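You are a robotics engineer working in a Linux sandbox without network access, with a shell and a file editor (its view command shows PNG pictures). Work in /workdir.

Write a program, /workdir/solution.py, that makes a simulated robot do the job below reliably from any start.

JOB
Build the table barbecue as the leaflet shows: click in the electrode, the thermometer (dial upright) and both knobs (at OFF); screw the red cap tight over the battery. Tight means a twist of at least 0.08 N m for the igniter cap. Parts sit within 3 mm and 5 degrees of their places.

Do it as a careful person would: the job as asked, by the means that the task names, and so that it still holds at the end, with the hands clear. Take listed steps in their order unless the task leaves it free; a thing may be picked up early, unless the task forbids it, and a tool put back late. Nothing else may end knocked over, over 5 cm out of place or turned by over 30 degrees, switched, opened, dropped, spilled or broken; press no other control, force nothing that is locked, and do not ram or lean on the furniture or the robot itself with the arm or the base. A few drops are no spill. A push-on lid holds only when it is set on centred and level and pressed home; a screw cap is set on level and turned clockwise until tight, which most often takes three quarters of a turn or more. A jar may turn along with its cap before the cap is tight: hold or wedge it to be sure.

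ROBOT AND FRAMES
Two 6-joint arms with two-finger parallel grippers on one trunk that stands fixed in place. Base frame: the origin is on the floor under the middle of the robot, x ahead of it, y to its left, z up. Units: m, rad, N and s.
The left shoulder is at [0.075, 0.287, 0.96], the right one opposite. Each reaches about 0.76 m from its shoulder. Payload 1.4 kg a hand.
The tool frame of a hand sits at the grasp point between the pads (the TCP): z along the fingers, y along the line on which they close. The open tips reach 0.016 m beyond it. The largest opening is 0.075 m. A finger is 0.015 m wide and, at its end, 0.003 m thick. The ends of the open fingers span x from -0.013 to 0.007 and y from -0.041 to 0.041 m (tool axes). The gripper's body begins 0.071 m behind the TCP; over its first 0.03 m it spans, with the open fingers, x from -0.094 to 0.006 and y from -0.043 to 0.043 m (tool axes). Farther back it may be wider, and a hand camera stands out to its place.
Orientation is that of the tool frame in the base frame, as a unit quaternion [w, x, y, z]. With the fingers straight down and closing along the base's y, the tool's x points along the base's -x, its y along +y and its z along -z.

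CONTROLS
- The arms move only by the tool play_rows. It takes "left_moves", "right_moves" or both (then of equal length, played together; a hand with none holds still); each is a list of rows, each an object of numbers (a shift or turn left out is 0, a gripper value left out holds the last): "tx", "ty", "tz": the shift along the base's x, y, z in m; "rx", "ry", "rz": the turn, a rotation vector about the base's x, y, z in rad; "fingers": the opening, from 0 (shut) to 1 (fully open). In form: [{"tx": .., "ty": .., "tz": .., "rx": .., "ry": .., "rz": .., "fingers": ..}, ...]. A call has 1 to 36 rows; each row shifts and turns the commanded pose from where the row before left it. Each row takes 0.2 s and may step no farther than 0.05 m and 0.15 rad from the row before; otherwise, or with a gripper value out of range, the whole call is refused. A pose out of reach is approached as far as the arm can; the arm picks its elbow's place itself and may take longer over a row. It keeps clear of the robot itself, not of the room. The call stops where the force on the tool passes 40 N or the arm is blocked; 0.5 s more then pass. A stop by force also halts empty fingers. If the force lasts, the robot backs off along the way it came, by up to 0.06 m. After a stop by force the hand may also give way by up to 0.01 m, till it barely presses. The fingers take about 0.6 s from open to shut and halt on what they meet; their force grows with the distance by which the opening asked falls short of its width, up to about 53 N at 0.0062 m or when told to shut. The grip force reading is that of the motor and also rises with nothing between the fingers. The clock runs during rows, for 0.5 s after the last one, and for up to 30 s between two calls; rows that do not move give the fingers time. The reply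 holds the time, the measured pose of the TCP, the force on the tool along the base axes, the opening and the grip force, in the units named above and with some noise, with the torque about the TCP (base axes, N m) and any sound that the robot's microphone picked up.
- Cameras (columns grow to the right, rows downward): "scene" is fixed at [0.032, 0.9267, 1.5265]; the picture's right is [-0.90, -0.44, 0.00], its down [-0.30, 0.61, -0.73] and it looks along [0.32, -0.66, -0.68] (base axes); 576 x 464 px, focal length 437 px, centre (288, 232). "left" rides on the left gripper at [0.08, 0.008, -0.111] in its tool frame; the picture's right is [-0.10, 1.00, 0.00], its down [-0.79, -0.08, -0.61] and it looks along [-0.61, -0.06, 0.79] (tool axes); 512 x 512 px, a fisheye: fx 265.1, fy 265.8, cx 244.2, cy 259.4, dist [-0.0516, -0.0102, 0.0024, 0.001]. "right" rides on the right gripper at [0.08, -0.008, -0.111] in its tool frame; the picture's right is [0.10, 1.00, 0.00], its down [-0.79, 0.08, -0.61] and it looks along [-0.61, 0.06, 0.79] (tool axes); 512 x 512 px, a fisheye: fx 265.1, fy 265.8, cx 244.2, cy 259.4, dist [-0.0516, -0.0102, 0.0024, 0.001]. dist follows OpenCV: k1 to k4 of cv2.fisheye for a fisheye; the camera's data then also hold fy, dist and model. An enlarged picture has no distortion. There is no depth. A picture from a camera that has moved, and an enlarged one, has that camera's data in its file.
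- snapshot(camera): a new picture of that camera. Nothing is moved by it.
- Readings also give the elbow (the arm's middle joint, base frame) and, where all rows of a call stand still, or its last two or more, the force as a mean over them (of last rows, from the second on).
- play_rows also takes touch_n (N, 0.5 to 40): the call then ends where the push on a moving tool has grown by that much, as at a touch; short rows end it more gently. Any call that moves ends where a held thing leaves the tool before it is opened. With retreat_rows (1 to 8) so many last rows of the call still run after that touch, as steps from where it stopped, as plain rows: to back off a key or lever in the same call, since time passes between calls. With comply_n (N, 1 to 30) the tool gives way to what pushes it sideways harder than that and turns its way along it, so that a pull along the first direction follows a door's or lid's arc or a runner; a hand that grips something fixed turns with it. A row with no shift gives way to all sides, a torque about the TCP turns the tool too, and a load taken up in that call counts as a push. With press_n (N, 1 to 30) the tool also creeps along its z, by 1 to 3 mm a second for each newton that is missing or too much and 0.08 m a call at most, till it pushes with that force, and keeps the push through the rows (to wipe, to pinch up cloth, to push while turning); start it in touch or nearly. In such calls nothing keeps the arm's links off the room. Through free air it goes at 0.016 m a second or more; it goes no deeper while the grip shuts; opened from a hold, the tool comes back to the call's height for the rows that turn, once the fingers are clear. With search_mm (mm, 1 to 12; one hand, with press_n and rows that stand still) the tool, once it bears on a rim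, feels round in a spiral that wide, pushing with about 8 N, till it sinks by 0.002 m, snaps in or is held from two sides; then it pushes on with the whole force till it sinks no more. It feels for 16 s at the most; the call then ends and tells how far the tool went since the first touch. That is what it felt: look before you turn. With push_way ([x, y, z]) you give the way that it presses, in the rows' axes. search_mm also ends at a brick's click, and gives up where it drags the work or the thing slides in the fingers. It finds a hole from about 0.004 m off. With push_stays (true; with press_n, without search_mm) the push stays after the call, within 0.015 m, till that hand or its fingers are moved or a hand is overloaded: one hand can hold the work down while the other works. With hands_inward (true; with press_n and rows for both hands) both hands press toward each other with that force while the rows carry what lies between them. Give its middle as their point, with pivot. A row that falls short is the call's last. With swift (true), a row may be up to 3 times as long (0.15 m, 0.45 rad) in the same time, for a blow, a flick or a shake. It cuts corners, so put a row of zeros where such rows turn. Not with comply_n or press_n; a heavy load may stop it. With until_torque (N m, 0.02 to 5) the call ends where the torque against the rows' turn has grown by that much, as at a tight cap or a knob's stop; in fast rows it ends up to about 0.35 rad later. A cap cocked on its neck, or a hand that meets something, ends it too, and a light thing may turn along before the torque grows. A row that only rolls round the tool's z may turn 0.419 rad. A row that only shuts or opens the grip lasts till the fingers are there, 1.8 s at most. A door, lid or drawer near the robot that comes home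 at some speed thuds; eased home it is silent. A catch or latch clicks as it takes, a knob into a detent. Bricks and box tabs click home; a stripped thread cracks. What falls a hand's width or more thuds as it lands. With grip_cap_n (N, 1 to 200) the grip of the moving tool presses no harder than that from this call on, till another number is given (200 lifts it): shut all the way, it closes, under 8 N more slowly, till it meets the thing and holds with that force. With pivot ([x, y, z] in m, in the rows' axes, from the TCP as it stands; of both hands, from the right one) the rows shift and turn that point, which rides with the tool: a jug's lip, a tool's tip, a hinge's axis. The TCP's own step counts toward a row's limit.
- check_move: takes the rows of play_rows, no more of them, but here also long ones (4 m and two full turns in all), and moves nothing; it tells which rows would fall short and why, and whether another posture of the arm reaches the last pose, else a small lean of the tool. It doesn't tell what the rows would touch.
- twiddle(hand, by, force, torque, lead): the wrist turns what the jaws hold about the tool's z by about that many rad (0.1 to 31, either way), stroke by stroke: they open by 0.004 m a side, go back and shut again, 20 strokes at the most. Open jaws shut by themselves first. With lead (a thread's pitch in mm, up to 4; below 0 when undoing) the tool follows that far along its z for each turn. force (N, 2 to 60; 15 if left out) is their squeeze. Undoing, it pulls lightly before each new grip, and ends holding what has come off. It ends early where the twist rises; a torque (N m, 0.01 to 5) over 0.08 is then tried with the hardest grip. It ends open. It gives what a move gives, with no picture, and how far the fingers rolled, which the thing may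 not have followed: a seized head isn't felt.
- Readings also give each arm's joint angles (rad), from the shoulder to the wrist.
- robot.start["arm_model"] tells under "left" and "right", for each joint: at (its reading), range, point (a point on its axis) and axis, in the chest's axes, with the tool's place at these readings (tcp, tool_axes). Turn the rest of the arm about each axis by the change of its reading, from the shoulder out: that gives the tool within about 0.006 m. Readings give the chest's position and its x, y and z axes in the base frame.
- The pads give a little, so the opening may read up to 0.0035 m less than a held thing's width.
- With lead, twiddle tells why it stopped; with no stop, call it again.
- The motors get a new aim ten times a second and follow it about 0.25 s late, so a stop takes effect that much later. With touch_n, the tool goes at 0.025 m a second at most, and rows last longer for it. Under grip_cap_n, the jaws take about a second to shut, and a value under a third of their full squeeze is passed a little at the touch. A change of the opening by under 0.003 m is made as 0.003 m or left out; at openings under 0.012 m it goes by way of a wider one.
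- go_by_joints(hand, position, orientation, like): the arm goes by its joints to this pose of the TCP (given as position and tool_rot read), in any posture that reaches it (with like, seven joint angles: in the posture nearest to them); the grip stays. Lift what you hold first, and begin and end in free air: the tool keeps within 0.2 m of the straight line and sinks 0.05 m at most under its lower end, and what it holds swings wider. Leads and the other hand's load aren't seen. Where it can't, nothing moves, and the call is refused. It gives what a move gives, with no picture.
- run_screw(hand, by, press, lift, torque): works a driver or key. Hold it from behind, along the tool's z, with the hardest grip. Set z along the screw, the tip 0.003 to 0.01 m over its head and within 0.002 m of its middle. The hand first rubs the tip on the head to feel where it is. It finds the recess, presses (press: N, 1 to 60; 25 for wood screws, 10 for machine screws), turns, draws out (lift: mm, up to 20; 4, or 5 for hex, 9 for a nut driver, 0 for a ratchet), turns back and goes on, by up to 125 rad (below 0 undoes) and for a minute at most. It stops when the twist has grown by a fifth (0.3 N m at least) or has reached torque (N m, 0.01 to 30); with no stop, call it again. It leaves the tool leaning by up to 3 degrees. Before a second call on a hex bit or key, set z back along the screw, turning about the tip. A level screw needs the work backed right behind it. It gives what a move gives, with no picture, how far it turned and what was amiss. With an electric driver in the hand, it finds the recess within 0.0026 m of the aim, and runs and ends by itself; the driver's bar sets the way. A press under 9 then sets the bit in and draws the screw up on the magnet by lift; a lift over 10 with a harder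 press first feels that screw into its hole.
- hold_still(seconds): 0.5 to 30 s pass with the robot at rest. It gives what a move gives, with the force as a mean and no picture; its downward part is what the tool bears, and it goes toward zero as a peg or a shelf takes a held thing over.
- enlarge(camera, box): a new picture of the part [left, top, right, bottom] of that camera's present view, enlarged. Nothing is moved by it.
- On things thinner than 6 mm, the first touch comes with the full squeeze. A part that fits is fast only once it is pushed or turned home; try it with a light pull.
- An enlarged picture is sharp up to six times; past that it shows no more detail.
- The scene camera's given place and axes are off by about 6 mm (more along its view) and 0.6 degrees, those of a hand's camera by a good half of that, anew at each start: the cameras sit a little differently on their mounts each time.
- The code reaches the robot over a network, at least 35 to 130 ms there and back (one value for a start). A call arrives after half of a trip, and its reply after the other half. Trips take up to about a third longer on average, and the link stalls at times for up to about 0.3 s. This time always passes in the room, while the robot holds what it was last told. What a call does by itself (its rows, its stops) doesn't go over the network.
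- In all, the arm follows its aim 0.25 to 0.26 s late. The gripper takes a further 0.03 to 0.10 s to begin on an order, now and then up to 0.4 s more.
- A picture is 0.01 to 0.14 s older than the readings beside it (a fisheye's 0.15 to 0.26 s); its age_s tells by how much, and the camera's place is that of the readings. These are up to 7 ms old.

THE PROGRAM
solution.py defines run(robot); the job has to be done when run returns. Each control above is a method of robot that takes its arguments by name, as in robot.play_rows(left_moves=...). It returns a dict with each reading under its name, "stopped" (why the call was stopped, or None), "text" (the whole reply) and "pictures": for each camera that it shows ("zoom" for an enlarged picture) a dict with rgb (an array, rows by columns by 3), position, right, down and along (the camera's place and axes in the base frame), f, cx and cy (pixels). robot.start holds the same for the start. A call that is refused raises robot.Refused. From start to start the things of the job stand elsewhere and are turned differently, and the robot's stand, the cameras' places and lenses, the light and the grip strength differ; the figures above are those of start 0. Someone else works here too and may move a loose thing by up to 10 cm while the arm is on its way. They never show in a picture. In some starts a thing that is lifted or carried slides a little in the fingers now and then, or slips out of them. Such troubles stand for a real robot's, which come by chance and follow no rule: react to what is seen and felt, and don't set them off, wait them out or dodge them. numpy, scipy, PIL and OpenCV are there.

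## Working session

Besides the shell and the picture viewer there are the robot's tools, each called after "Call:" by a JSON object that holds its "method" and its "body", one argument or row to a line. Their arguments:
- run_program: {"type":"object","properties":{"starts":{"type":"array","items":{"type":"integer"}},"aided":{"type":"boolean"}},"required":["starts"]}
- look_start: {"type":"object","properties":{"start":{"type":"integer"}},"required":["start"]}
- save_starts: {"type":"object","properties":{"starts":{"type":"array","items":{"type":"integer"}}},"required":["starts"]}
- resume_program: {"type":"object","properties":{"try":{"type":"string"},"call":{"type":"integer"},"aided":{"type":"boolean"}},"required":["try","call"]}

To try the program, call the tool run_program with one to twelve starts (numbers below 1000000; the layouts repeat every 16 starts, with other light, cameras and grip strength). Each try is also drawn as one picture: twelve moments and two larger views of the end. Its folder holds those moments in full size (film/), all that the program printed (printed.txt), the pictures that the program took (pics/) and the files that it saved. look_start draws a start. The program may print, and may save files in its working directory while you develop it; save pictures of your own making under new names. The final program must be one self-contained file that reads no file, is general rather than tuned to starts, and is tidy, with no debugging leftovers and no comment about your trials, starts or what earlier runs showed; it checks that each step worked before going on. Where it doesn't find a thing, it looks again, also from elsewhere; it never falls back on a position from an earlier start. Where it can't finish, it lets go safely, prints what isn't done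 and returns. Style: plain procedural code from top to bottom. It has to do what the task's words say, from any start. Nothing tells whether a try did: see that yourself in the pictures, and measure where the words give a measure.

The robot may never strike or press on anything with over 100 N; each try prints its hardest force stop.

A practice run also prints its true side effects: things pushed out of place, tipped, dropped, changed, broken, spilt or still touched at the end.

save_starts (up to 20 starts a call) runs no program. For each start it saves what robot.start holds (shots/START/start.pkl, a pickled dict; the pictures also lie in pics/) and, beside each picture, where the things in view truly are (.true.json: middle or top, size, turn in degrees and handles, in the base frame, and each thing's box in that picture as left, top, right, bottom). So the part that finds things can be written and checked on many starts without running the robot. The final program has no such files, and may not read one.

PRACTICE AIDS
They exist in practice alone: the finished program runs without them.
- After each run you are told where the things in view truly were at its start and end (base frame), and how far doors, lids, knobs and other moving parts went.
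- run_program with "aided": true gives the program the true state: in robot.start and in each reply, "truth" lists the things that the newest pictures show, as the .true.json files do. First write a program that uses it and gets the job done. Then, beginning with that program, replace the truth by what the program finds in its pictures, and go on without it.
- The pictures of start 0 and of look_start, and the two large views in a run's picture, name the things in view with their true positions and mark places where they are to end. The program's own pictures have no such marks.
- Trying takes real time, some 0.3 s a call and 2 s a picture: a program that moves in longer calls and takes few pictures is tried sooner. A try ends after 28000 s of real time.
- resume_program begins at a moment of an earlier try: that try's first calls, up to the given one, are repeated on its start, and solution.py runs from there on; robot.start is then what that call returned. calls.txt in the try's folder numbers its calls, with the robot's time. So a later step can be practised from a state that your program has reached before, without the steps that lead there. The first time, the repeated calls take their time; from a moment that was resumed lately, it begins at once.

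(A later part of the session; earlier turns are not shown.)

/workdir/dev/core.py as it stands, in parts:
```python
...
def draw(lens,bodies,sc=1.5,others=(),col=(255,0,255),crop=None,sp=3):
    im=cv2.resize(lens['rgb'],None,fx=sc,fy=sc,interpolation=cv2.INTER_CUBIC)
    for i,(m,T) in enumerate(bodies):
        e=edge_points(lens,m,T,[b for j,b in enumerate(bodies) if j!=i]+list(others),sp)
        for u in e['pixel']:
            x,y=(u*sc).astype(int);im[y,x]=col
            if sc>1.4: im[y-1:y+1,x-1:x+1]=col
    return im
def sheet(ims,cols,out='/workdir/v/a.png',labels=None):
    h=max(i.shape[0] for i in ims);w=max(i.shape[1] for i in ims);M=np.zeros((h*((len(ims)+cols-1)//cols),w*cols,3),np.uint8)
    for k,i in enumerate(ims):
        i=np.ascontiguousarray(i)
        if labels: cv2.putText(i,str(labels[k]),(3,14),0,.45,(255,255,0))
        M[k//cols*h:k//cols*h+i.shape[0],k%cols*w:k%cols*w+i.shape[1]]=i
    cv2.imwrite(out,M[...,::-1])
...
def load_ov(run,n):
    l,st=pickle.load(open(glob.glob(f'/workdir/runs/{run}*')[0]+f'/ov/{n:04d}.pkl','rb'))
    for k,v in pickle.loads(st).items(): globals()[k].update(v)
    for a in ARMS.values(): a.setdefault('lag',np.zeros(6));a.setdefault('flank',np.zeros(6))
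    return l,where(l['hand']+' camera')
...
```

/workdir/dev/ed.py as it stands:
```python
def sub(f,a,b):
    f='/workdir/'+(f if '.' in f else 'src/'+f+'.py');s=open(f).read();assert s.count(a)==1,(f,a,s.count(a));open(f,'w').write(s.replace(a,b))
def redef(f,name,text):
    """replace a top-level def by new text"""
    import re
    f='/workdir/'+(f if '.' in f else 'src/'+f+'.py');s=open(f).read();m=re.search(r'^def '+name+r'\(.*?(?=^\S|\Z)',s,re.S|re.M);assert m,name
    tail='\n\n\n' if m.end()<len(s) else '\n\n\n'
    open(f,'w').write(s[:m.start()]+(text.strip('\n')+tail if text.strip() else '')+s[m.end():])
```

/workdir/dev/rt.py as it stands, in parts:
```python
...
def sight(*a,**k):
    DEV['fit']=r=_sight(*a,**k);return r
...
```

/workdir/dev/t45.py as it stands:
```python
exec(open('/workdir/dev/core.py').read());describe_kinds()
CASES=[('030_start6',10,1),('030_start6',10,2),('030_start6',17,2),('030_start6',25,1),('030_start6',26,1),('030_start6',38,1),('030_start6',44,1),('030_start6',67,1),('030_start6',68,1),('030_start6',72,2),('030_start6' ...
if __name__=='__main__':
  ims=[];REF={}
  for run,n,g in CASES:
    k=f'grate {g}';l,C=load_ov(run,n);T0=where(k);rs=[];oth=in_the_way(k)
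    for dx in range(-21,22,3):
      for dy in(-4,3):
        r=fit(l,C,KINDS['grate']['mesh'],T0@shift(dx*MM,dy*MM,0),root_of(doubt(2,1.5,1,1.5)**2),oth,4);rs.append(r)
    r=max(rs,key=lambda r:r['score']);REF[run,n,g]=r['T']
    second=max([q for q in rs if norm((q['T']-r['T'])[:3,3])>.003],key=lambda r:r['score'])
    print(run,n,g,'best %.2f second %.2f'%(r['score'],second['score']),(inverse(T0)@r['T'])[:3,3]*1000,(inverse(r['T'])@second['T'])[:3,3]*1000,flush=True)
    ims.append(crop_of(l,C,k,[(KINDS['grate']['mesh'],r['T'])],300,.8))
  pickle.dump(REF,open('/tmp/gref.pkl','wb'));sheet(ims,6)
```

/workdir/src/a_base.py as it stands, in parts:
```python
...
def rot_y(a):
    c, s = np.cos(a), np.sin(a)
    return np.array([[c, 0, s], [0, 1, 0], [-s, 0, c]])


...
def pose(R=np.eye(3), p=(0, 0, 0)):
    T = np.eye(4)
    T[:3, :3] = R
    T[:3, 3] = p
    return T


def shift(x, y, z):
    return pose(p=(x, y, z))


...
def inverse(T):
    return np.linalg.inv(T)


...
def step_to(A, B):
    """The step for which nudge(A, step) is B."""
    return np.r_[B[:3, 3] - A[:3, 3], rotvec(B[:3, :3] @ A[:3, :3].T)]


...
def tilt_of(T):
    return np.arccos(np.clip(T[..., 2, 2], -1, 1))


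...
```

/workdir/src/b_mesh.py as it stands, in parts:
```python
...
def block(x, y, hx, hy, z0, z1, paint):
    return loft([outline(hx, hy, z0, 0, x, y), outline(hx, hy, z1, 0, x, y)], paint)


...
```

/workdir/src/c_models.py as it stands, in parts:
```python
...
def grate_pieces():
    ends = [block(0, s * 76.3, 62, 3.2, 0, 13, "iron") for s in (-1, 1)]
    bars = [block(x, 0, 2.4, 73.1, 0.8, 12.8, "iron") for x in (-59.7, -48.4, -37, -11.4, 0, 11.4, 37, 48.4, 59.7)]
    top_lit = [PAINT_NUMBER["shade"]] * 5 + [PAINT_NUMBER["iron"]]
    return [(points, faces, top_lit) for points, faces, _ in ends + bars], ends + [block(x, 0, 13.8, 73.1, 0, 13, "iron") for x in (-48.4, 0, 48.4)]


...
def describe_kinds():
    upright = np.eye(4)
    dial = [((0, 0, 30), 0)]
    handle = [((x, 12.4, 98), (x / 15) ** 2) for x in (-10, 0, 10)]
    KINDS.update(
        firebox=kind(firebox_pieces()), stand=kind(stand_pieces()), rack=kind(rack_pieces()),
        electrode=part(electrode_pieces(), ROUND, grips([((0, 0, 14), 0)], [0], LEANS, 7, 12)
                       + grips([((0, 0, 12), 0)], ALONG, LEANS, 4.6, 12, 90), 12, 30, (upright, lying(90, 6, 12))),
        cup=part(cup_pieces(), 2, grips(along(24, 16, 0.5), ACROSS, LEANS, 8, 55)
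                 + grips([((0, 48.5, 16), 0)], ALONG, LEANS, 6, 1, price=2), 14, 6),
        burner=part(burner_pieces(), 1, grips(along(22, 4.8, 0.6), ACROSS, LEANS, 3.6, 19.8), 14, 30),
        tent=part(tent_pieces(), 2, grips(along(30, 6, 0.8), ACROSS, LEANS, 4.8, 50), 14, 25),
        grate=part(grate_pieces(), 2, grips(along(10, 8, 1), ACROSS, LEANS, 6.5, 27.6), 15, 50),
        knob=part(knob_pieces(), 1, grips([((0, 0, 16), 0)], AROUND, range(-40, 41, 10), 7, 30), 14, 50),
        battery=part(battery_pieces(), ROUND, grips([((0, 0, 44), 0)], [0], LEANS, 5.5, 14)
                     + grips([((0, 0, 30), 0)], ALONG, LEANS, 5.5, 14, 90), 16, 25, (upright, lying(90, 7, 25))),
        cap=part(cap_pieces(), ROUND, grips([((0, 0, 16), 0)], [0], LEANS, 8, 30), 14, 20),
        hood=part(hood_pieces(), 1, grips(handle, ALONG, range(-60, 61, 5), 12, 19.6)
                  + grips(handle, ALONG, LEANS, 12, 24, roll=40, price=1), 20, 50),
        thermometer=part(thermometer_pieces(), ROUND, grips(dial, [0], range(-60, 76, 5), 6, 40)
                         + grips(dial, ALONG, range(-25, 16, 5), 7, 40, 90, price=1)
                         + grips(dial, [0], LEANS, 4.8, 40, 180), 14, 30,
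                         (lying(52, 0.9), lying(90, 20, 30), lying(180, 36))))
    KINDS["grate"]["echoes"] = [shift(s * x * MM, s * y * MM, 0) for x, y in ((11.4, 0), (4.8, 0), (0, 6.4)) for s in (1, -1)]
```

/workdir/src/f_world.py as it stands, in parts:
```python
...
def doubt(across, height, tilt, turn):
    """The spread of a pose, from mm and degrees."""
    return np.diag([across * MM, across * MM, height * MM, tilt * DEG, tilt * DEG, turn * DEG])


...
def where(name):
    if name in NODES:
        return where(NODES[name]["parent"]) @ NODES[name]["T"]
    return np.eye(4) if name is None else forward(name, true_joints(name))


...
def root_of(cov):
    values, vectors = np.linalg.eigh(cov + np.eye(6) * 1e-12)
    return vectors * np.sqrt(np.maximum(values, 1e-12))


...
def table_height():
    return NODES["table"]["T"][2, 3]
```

View /workdir/v/a.png

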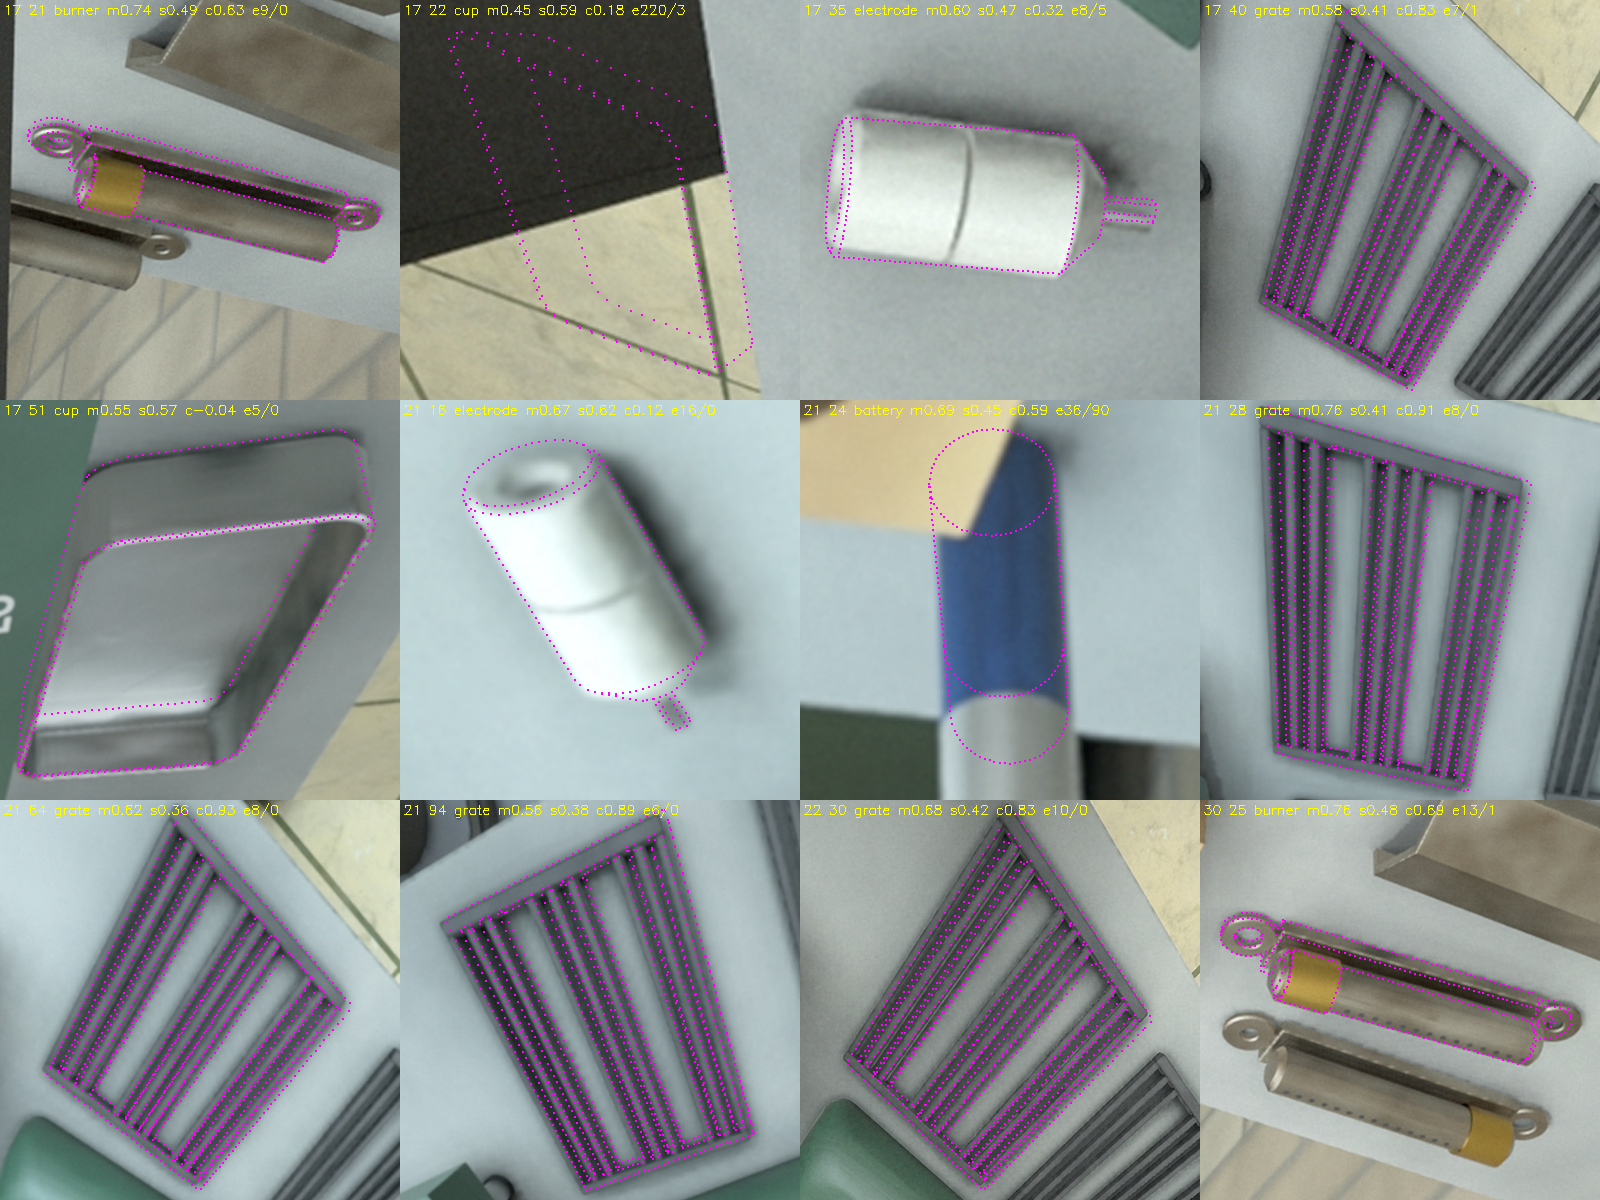

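```bash
cd /workdir; python - <<'E'
import json,glob,collections
S=collections.defaultdict(collections.Counter)
for s in range(16):
    T={}
    for f in glob.glob(f'/workdir/shots/{s}/pics/*.true.json'):
        for t in json.load(open(f))['things']: T[t['name'],tuple(t['centre'])]=t
    for t in T.values(): S[t['name']][tuple(t['size'])]+=1
for k,v in S.items(): print(k,dict(v))
E
cat > dev/t50.py <<'E'
exec(open('/workdir/dev/core.py').read());describe_kinds()
C=[dict(c,run=f.split('/')[-2]) for f in sorted(glob.glob(f'/workdir/runs/039*/cands.pkl')) for c in pickle.load(open(f,'rb'))]
ims=[]
for c in C:
    if c['name'].startswith('grate') and c['zoom'] and c['e']<12:
        l,Cm=load_ov(c['run'],c['n']);m=KINDS['grate']['mesh'];o=[]
        for sx in(.94,.96,.98,1,1.02):
            mm=dict(m,points=m['points']*(sx,1,1))
            r=max((fit(l,Cm,mm,c['T']@shift(dx*MM,0,0),root_of(doubt(2,3,1,1)**2),[]) for dx in(-3,0,3)),key=lambda r:r['score']);o.append('%.2f(%.0f)'%(r['score'],(r['T'][2,3]-table_height())/MM))
        print(c['run'],c['n'],c['name'],np.round(c['T'][:2,3],2),*o,flush=True)
E
python dev/t50.py
```

```text
barbecue firebox {(0.272, 0.243, 0.118): 16}
foil grease cup {(0.056, 0.099, 0.022): 16}
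burner tube {(0.02, 0.132, 0.023): 32}
flame tent {(0.05, 0.148, 0.022): 48}
half grate {(0.124, 0.159, 0.013): 32}
igniter battery {(0.014, 0.014, 0.05): 16}
barbecue hood {(0.269, 0.179, 0.106): 16}
spark electrode {(0.012, 0.012, 0.029): 16}
burner knob {(0.036, 0.034, 0.024): 32}
igniter cap {(0.03, 0.03, 0.024): 16}
hood thermometer {(0.04, 0.04, 0.036): 16}
039_start17 39 grate 1 [0.39 0.64] 0.57(16) 0.56(5) 0.64(4) 0.67(2) 0.61(0)
039_start17 40 grate 2 [0.4  0.48] 0.38(3) 0.38(3) 0.38(8) 0.42(4) 0.43(-0)
039_start17 74 grate 2 [0.4  0.48] 0.42(2) 0.43(3) 0.41(7) 0.49(3) 0.50(-0)
039_start21 27 grate 1 [0.34 0.5 ] 0.48(17) 0.48(9) 0.56(7) 0.56(5) 0.48(2)
039_start21 28 grate 2 [0.34 0.33] 0.30(2) 0.35(6) 0.38(7) 0.41(4) 0.35(2)
039_start21 64 grate 2 [0.34 0.33] 0.32(4) 0.33(4) 0.32(9) 0.37(5) 0.36(3)
039_start21 94 grate 2 [0.34 0.33] 0.32(3) 0.38(7) 0.45(3) 0.38(1) 0.43(5)
039_start21 104 grate 2 [0.35 0.32] 0.59(7) 0.61(6) 0.61(6) 0.61(6) 0.61(7)
039_start22 29 grate 1 [0.25 0.63] 0.42(7) 0.55(9) 0.59(7) 0.63(6) 0.56(4)
039_start22 30 grate 2 [0.25 0.49] 0.40(6) 0.39(5) 0.39(6) 0.42(7) 0.38(3)
039_start22 63 grate 2 [0.25 0.48] 0.72(3) 0.76(1) 0.78(-1) 0.79(-2) 0.76(-2)
039_start30 30 grate 1 [0.35 0.64] 0.58(13) 0.55(3) 0.61(2) 0.63(1) 0.58(-5)
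039_start30 31 grate 2 [0.35 0.47] 0.34(2) 0.36(2) 0.39(5) 0.44(2) 0.38(-1)
```

```bash
cd /workdir; cat > dev/t50.py <<'E'
exec(open('/workdir/dev/core.py').read());describe_kinds()
C=[dict(c,run=f.split('/')[-2]) for f in sorted(glob.glob(f'/workdir/runs/039*/cands.pkl')) for c in pickle.load(open(f,'rb'))]
ims=[]
for c in C:
    if c['name'].startswith('grate') and c['zoom'] and (c['run'][-2:],c['n']) in(('21',28),('22',30)):
        l,Cm=load_ov(c['run'],c['n']);m=KINDS['grate']['mesh'];print(l['rgb'].shape,l['f'],l['cx'],l['cy'],l['box'])
        rs=[fit(l,Cm,m,c['T']@shift(dx*MM,0,dz*MM)@pose(rot_y(t*DEG)),root_of(doubt(2,4,2,1)**2),[]) for dx in(-4,0,4) for dz in(-8,0,8) for t in(-4,0,4)]
        r=max(rs,key=lambda r:r['score']);print(r['score'],step_to(c['T'],r['T'])*1000,r['T'][2,3]-table_height(),tilt_of(r['T'])/DEG)
        ims.append(draw(l,[(m,inverse(Cm)@r['T'])],1.8,sp=5))
sheet(ims,2)
E
rm -f v/a.png; python dev/t50.py
```

```text
(512, 512, 3) 507.8 368.6 632.4 [133.4647  47.7017 284.4622 198.6993]
0.42159547829206967 [  0.0057   0.055   -0.259   19.4721 -14.2247   1.688 ] 0.0035669035276790773 1.4634841913633045
(512, 512, 3) 359.0 291.4 583.8 [138.384   19.8302 326.4713 207.9175]
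0.4376135239847964 [ 0.0783  0.1771  0.7833 59.5693 12.8471 -0.1089] 0.006750618818313181 3.74710417748611
```

View /workdir/v/a.png

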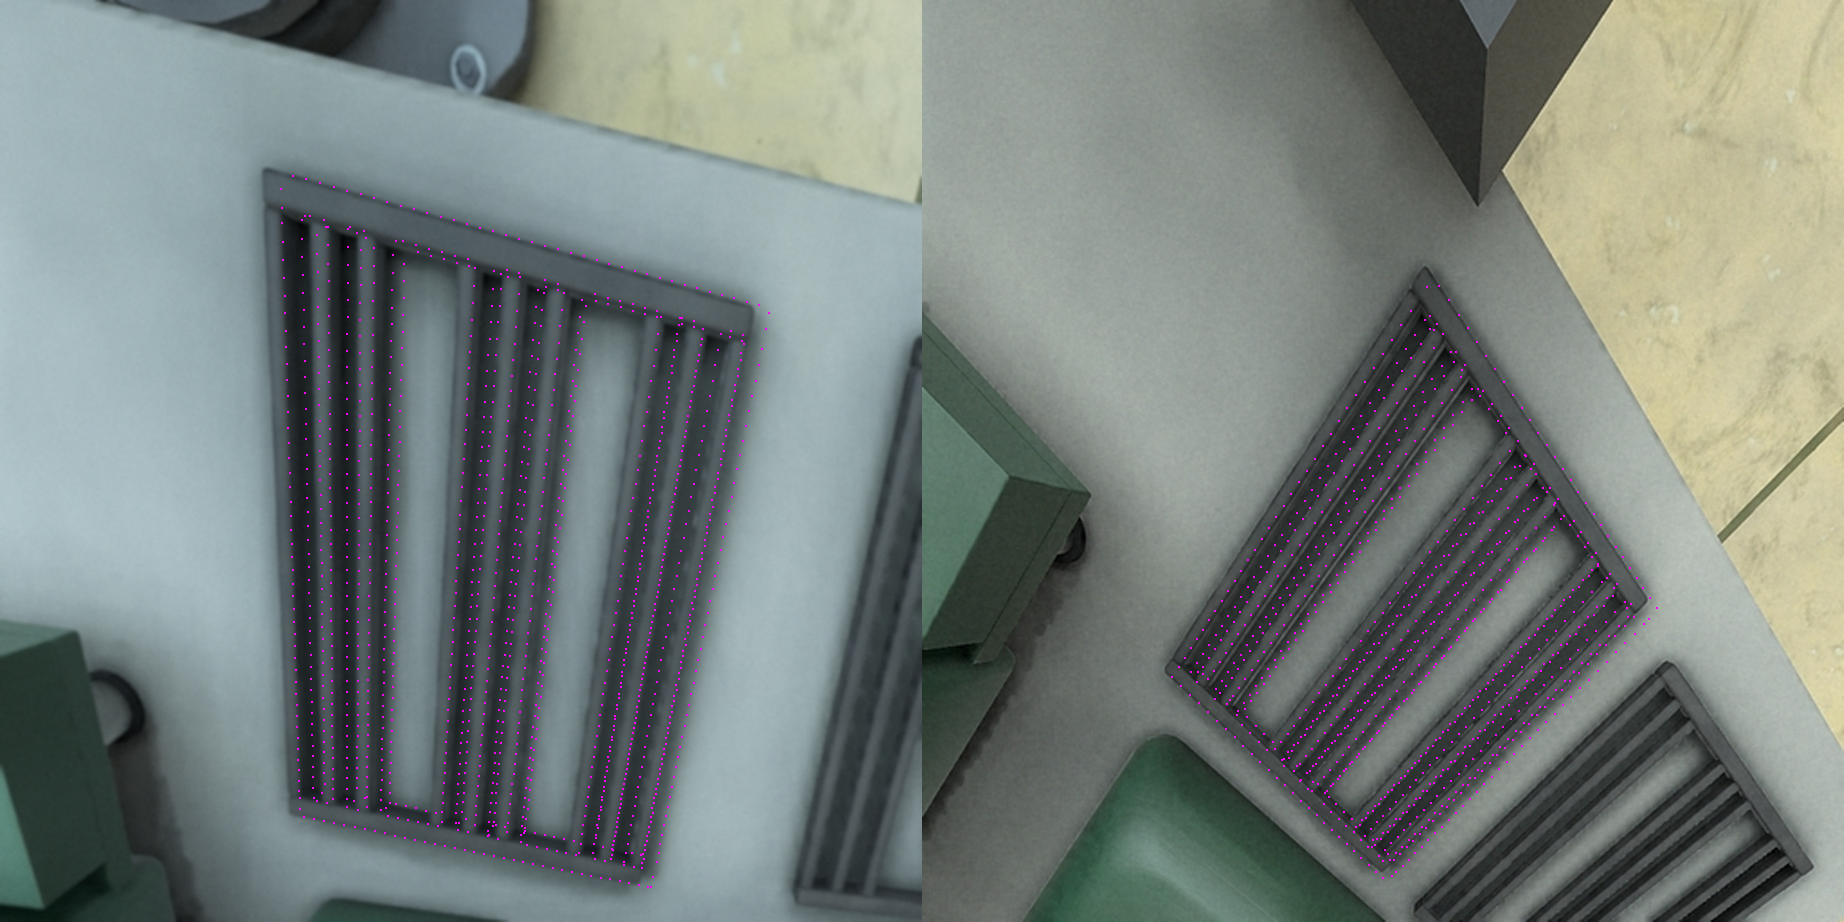

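```bash
cd /workdir; python - <<'E'
exec(open('dev/ed.py').read())
sub('c_models','''    return [(points, faces, top_lit) for points, faces, _ in ends + bars], ends''','''    shadows = [block(x, 0, 12, 75, 0.9, 1, "iron") for x in (-48.4, 0, 48.4)]
    return [(points, faces, top_lit) for points, faces, _ in ends + bars] + shadows, ends''')
sub('c_models','((11.4, 0), (4.8, 0), (0, 6.4))','((48.4, 0), (11.4, 0), (4.8, 0), (0, 6.4))')
E
cat > dev/t50.py <<'E'
exec(open('/workdir/dev/core.py').read());describe_kinds()
C=[dict(c,run=f.split('/')[-2]) for f in sorted(glob.glob(f'/workdir/runs/039*/cands.pkl')) for c in pickle.load(open(f,'rb'))]
for c in C:
    if c['name'].startswith('grate') and c['zoom'] and c['e']<52:
        l,Cm=load_ov(c['run'],c['n']);k=c['name'];NODES[k].update(kind='grate',T=inverse(where('table'))@c['T'])
        r=sight(k,l,c['T'],root_of(doubt(4,2,.5,2)**2),3)
        print(c['run'],c['n'],k,'%.2f > %.2f'%(c['score'],r['score']),(inverse(c['T'])@r['T'])[:3,3]*1000,round((r['T'][2,3]-table_height())/MM,1),flush=True)
E
python dev/t50.py; python dev/t45.py | cut -c1-100
```

```text
039_start17 39 grate 1 0.66 > 0.72 [-0.3243  0.0201  0.4789] 2.3
039_start17 40 grate 2 0.41 > 0.58 [-4.7129 -0.0253 -0.8538] 2.5
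039_start17 74 grate 2 0.50 > 0.62 [-4.7181 -0.1327 -1.4966] 0.9
039_start21 27 grate 1 0.55 > 0.66 [-0.4019  0.0556  0.6491] 5.2
039_start21 28 grate 2 0.41 > 0.58 [-4.6057  0.0287 -0.714 ] 3.1
039_start21 64 grate 2 0.36 > 0.54 [-5.0055 -0.2261 -1.9888] 2.8
039_start21 65 grate 2 0.17 > 0.24 [-4.8535 -0.0473 -2.0796] 2.9
039_start21 94 grate 2 0.38 > 0.53 [-3.2494 -0.8718  4.2846] 2.1
039_start21 95 grate 2 0.18 > 0.21 [-0.0069  0.6329  0.1283] 13.6
039_start21 104 grate 2 0.72 > 0.73 [-0.0194 -0.0468  0.0667] 6.3
039_start22 29 grate 1 0.63 > 0.68 [-0.2879  0.0415  0.409 ] 6.3
039_start22 30 grate 2 0.42 > 0.57 [-4.7045 -0.011  -0.5084] 5.4
039_start22 41 grate 2 0.27 > 0.30 [-0.5406  1.5049  0.8595] -0.4
039_start22 42 grate 2 0.27 > 0.30 [ 0.3495 -1.2856  0.7014] 7.4
039_start22 43 grate 2 0.46 > 0.46 [ 0.0134 -3.2174  0.0112] -1.0
039_start22 63 grate 2 0.82 > 0.83 [-0.6061 -0.2681  0.7259] -1.3
039_start30 30 grate 1 0.63 > 0.69 [-0.4615 -0.0176  0.7169] 0.8
039_start30 31 grate 2 0.43 > 0.53 [-4.7979  0.0423 -1.3986] 0.0
039_start30 54 grate 2 0.56 > 0.76 [-48.7947  -0.2361   0.5113] -1.0
030_start6 10 1 best 0.74 second 0.61 [-3.7057 -4.0067  3.1188] [-0.5023  6.3419 -1.0169]
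030_start6 10 2 best 0.68 second 0.57 [-0.0324 -6.5842  2.1084] [-0.0021  6.3566 -0.2222]
030_start6 17 2 best 0.49 second 0.49 [-2.5152 -0.0128 -3.383 ] [3.7731 1.2389 1.7826]
030_start6 25 1 best 0.63 second 0.50 [-10.1623  -0.4331   6.571 ] [ 1.2575  6.9322 -4.8332]
030_start6 26 1 best 0.65 second 0.51 [-7.746  -1.3761  5.7997] [-11.3887  -0.0186  -0.1085]
030_start6 38 1 best 0.67 second 0.60 [-0.0836 -1.4616  2.6895] [0.0103 6.4375 0.1923]
030_start6 44 1 best 0.62 second 0.51 [ 0.1008 -1.9667  1.504 ] [-11.5041   0.0216  -0.1924]
030_start6 67 1 best 0.63 second 0.57 [ 0.7228 -0.6586  1.6159] [0.0059 5.5306 0.167 ]
030_start6 68 1 best 0.61 second 0.58 [-0.0881 -1.0406  0.7971] [-0.0046  6.3156  0.0878]
030_start6 72 2 best 0.62 second 0.45 [12.963  -0.1596  0.2463] [11.6305  0.1478 -0.3591]
030_start6 73 2 best 0.63 second 0.55 [18.8551 -4.1064  1.0097] [0.0017 6.4362 0.0674]
030_start12 9 2 best 0.64 second 0.56 [ 1.5303 -3.623   2.1675] [ 0.0016  6.2171 -0.2368]
027_start6 180 1 best 0.69 second 0.51 [-5.3298 -0.3772  4.4297] [-11.4059  -0.0464  -0.1432]
027_start6 181 1 best 0.69 second 0.54 [-4.8936  0.3328  4.3812] [-11.4126   0.0054  -0.1431]
029_start6 137 1 best 0.54 second 0.50 [ 0.1059  3.1561 -0.3324] [-0.0218 -6.5426  0.0858]
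037_start17 50 2 best 0.47 second 0.47 [ 6.0436  0.2047 -4.0897] [11.4796 -6.8081  6.433 ]
037_start17 66 2 best 0.71 second 0.70 [-14.401   -1.1586  -1.8371] [-2.1985  1.0251  2.2482]
037_start17 53 1 best 0.52 second 0.52 [2.6677 1.266  3.2336] [ 9.4622  0.3867 -3.3359]
```

```bash
cd /workdir && wc -l src/*.py && cat src/a_base.py src/b_mesh.py
```

```text
  108 src/a_base.py
  110 src/b_mesh.py
  226 src/c_models.py
  192 src/d_fit.py
   85 src/e_arm.py
  225 src/f_world.py
  261 src/g_motion.py
  140 src/h_sight.py
  309 src/i_find.py
  145 src/j_plan.py
  227 src/k_handle.py
   62 src/l_turn.py
 2090 total
"""Builds the table barbecue with two soft arms, guided by the hand cameras."""
import functools
import itertools

import cv2
import numpy as np
from scipy.spatial import ConvexHull, cKDTree
from scipy.spatial.transform import Rotation

cv2.setNumThreads(1)
MM = 0.001
DEG = np.pi / 180
UP = np.array([0.0, 0.0, 1.0])

# ---------------------------------------------------------------- poses


def rot_x(a):
    c, s = np.cos(a), np.sin(a)
    return np.array([[1, 0, 0], [0, c, -s], [0, s, c]])


def rot_y(a):
    c, s = np.cos(a), np.sin(a)
    return np.array([[c, 0, s], [0, 1, 0], [-s, 0, c]])


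def rot_z(a):
    c, s = np.cos(a), np.sin(a)
    return np.array([[c, -s, 0], [s, c, 0], [0, 0, 1]])


def rot(vector):
    return cv2.Rodrigues(np.asarray(vector, float))[0]


def rotvec(R):
    return Rotation.from_matrix(R).as_rotvec()


def pose(R=np.eye(3), p=(0, 0, 0)):
    T = np.eye(4)
    T[:3, :3] = R
    T[:3, 3] = p
    return T


def shift(x, y, z):
    return pose(p=(x, y, z))


def spin(a):
    return pose(rot_z(a))


def raised(T, height):
    return shift(0, 0, height) @ T


def inverse(T):
    return np.linalg.inv(T)


def carry(T, points):
    """Points moved by a pose, or by each of a stack of poses."""
    moved = np.atleast_2d(points) @ np.swapaxes(T[..., :3, :3], -1, -2) + T[..., None, :3, 3]
    return moved if np.ndim(points) > 1 else moved[..., 0, :]


def nudge(T, step):
    """T shifted by step[:3] and turned by step[3:] about its origin, both in the outer axes."""
    return pose(rot(step[3:]) @ T[:3, :3], T[:3, 3] + step[:3])


def step_to(A, B):
    """The step for which nudge(A, step) is B."""
    return np.r_[B[:3, 3] - A[:3, 3], rotvec(B[:3, :3] @ A[:3, :3].T)]


def skew(v):
    return np.array([[0, -v[2], v[1]], [v[2], 0, -v[0]], [-v[1], v[0], 0]])


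def norm(v):
    return np.linalg.norm(v, axis=-1)


def unit(v):
    return v / (norm(v)[..., None] + 1e-12)


def wrap(a):
    return (a + np.pi) % (2 * np.pi) - np.pi


def yaw_of(T):
    return np.arctan2(T[1, 0] - T[0, 1], T[0, 0] + T[1, 1])


def tilt_of(T):
    return np.arccos(np.clip(T[..., 2, 2], -1, 1))


def pointing(yaw, pitch=0.0):
    """The tool's axes with the fingers down and the camera at the back of this heading, tipped ahead by pitch."""
    return rot_z(yaw) @ rot_y(-pitch) @ np.diag([-1.0, 1.0, -1.0])


# ---------------------------------------------------------------- meshes (given in mm)

PAINTS = {"table": (140, 142, 140), "green": (62, 104, 76), "grey": (125, 130, 135), "steel": (135, 133, 128),
          "brass": (150, 115, 35), "black": (35, 36, 38), "iron": (50, 50, 52), "shade": (8, 8, 8),
          "white": (215, 215, 205),
          "red": (165, 45, 42), "blue": (30, 60, 125), "brown": (95, 82, 64), "wood": (110, 78, 60),
          "beech": (185, 140, 85), "hand": (58, 60, 64), "lime": (70, 150, 80), "paper": (215, 215, 205)}
PAINT_NUMBER = {name: i for i, name in enumerate(PAINTS)}


def tones(rgb):
    """Lightness and two tints on a log scale, so that steps do not depend on exposure or colour cast."""
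    v = np.log(np.asarray(rgb, np.float32) + 14)
    r, g, b = v[..., 0], v[..., 1], v[..., 2]
    return np.stack([(r + g + b) / 3, 2 * (r - g), 2 * (b - (r + g) / 2)], -1)


PAINT_TONES = tones(list(PAINTS.values()))


def loft(rings, paint, closed=False):
    """Skin over anticlockwise outlines; paint names one colour, or one for each band."""
    rings = np.asarray(rings, float)
    count, k = rings.shape[:2]
    bands = count if closed else count - 1
    paints = [paint] * bands if isinstance(paint, str) else paint
    faces = [(i * k + j, i * k + (j + 1) % k, (i + 1) % count * k + (j + 1) % k, (i + 1) % count * k + j)
             for i in range(bands) for j in range(k)]
    colours = [paints[i] for i in range(bands) for _ in range(k)]
    if not closed:
        for j in range((k - 1) // 2):
            quad = (j, j + 1, k - 2 - j, k - 1 - j)
            faces += [quad[::-1], tuple((count - 1) * k + q for q in quad)]
            colours += [paints[0], paints[-1]]
    return rings.reshape(-1, 3), np.array(faces), [PAINT_NUMBER[c] for c in colours]


def lathe(profile, paint, x=0, y=0, closed=False, sides=24):
    a = np.arange(sides) * 2 * np.pi / sides
    return loft([np.c_[x + r * np.cos(a), y + r * np.sin(a), np.full(sides, z)] for r, z in profile], paint, closed)


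def outline(hx, hy, z, radius=0, x=0, y=0):
    """A rectangle with these half sizes, with round corners if it has a radius."""
    turns = np.linspace(0, np.pi / 2, 5) if radius else [0]
    return [(x + sx * (hx - radius) + radius * np.cos(a + k * np.pi / 2),
             y + sy * (hy - radius) + radius * np.sin(a + k * np.pi / 2), z)
            for k, (sx, sy) in enumerate([(1, 1), (-1, 1), (-1, -1), (1, -1)]) for a in turns]


def block(x, y, hx, hy, z0, z1, paint):
    return loft([outline(hx, hy, z0, 0, x, y), outline(hx, hy, z1, 0, x, y)], paint)


def prism(section, y0, y1, paint):
    """An anticlockwise (x, z) section drawn out along y."""
    return loft([[(x, y, z) for x, z in section] for y in (y1, y0)], paint)


def turned(piece, R, offset=(0, 0, 0)):
    return piece[0] @ R.T + offset, piece[1], piece[2]


def solid(pieces):
    """One mesh in metres, with its edges; an edge is marked where the surface folds or changes colour."""
    starts = np.cumsum([0] + [len(p[0]) for p in pieces])
    points = np.vstack([p[0] for p in pieces]) * MM
    faces = np.vstack([p[1] + s for p, s in zip(pieces, starts)])
    paint = np.concatenate([p[2] for p in pieces])
    corners = points[faces]
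    normals = unit(np.cross(corners[:, 2] - corners[:, 0], corners[:, 3] - corners[:, 1]))
    sides = {}
    for f, quad in enumerate(faces.tolist()):
        for a, b in zip(quad, quad[1:] + quad[:1]):
            if a != b:
                sides.setdefault((min(a, b), max(a, b)), []).append(f)
    edges = np.array([(a, b, f[0], f[-1]) for (a, b), f in sides.items()])
    f, g = edges[:, 2], edges[:, 3]
    marked = ((normals[f] * normals[g]).sum(1) < 0.85) | (paint[f] != paint[g])
    return dict(points=points, faces=faces, paint=paint, normals=normals, edges=edges, marked=marked)


def shell(pieces, spacing=8):
    """Convex pieces for keeping clear: the planes of each, and dots along their edges."""
    planes = [np.unique(ConvexHull(points * MM).equations.round(5), axis=0) for points, _, _ in pieces]
    dots = [np.linspace(points[a], points[b], 2 + int(norm(points[a] - points[b]) / spacing))
            for points, faces, _ in pieces for quad in faces for a, b in zip(quad, np.roll(quad, 1)) if a < b]
    dots = np.vstack(dots) * MM
    kept = np.unique(np.rint(dots / (0.3 * spacing * MM)), axis=0, return_index=True)[1]
    return dict(planes=np.vstack(planes).astype(np.float32), starts=np.cumsum([0] + [len(p) for p in planes[:-1]]),
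                dots=dots[kept], low=dots.min(0), high=dots.max(0))


def clearance(points, bodies, enough=0.03):
    """The least distance, up to enough, of each set of points (..., n, 3) from bodies given as (shell, pose)."""
    flat = points.reshape(-1, 3).astype(np.float32)
    least = np.full(len(flat), enough, np.float32)
    for body, T in bodies:
        corners = carry(T, np.stack(np.meshgrid(*zip(body["low"], body["high"])), -1).reshape(-1, 3))
        near, back = np.arange(len(flat)), inverse(T).astype(np.float32)
        for k in (2, 1, 0):
            column = flat[near, k]
            near = near[(column < corners[:, k].max() + enough) & (column > corners[:, k].min() - enough)]
        for first in range(0, len(near), 4000):
            some = near[first:first + 4000]
            heights = body["planes"][:, :3] @ carry(back, flat[some]).T + body["planes"][:, 3:]
            least[some] = np.minimum(least[some], np.maximum.reduceat(heights, body["starts"]).min(0))
    return least.reshape(points.shape[:-1]).min(-1)
```

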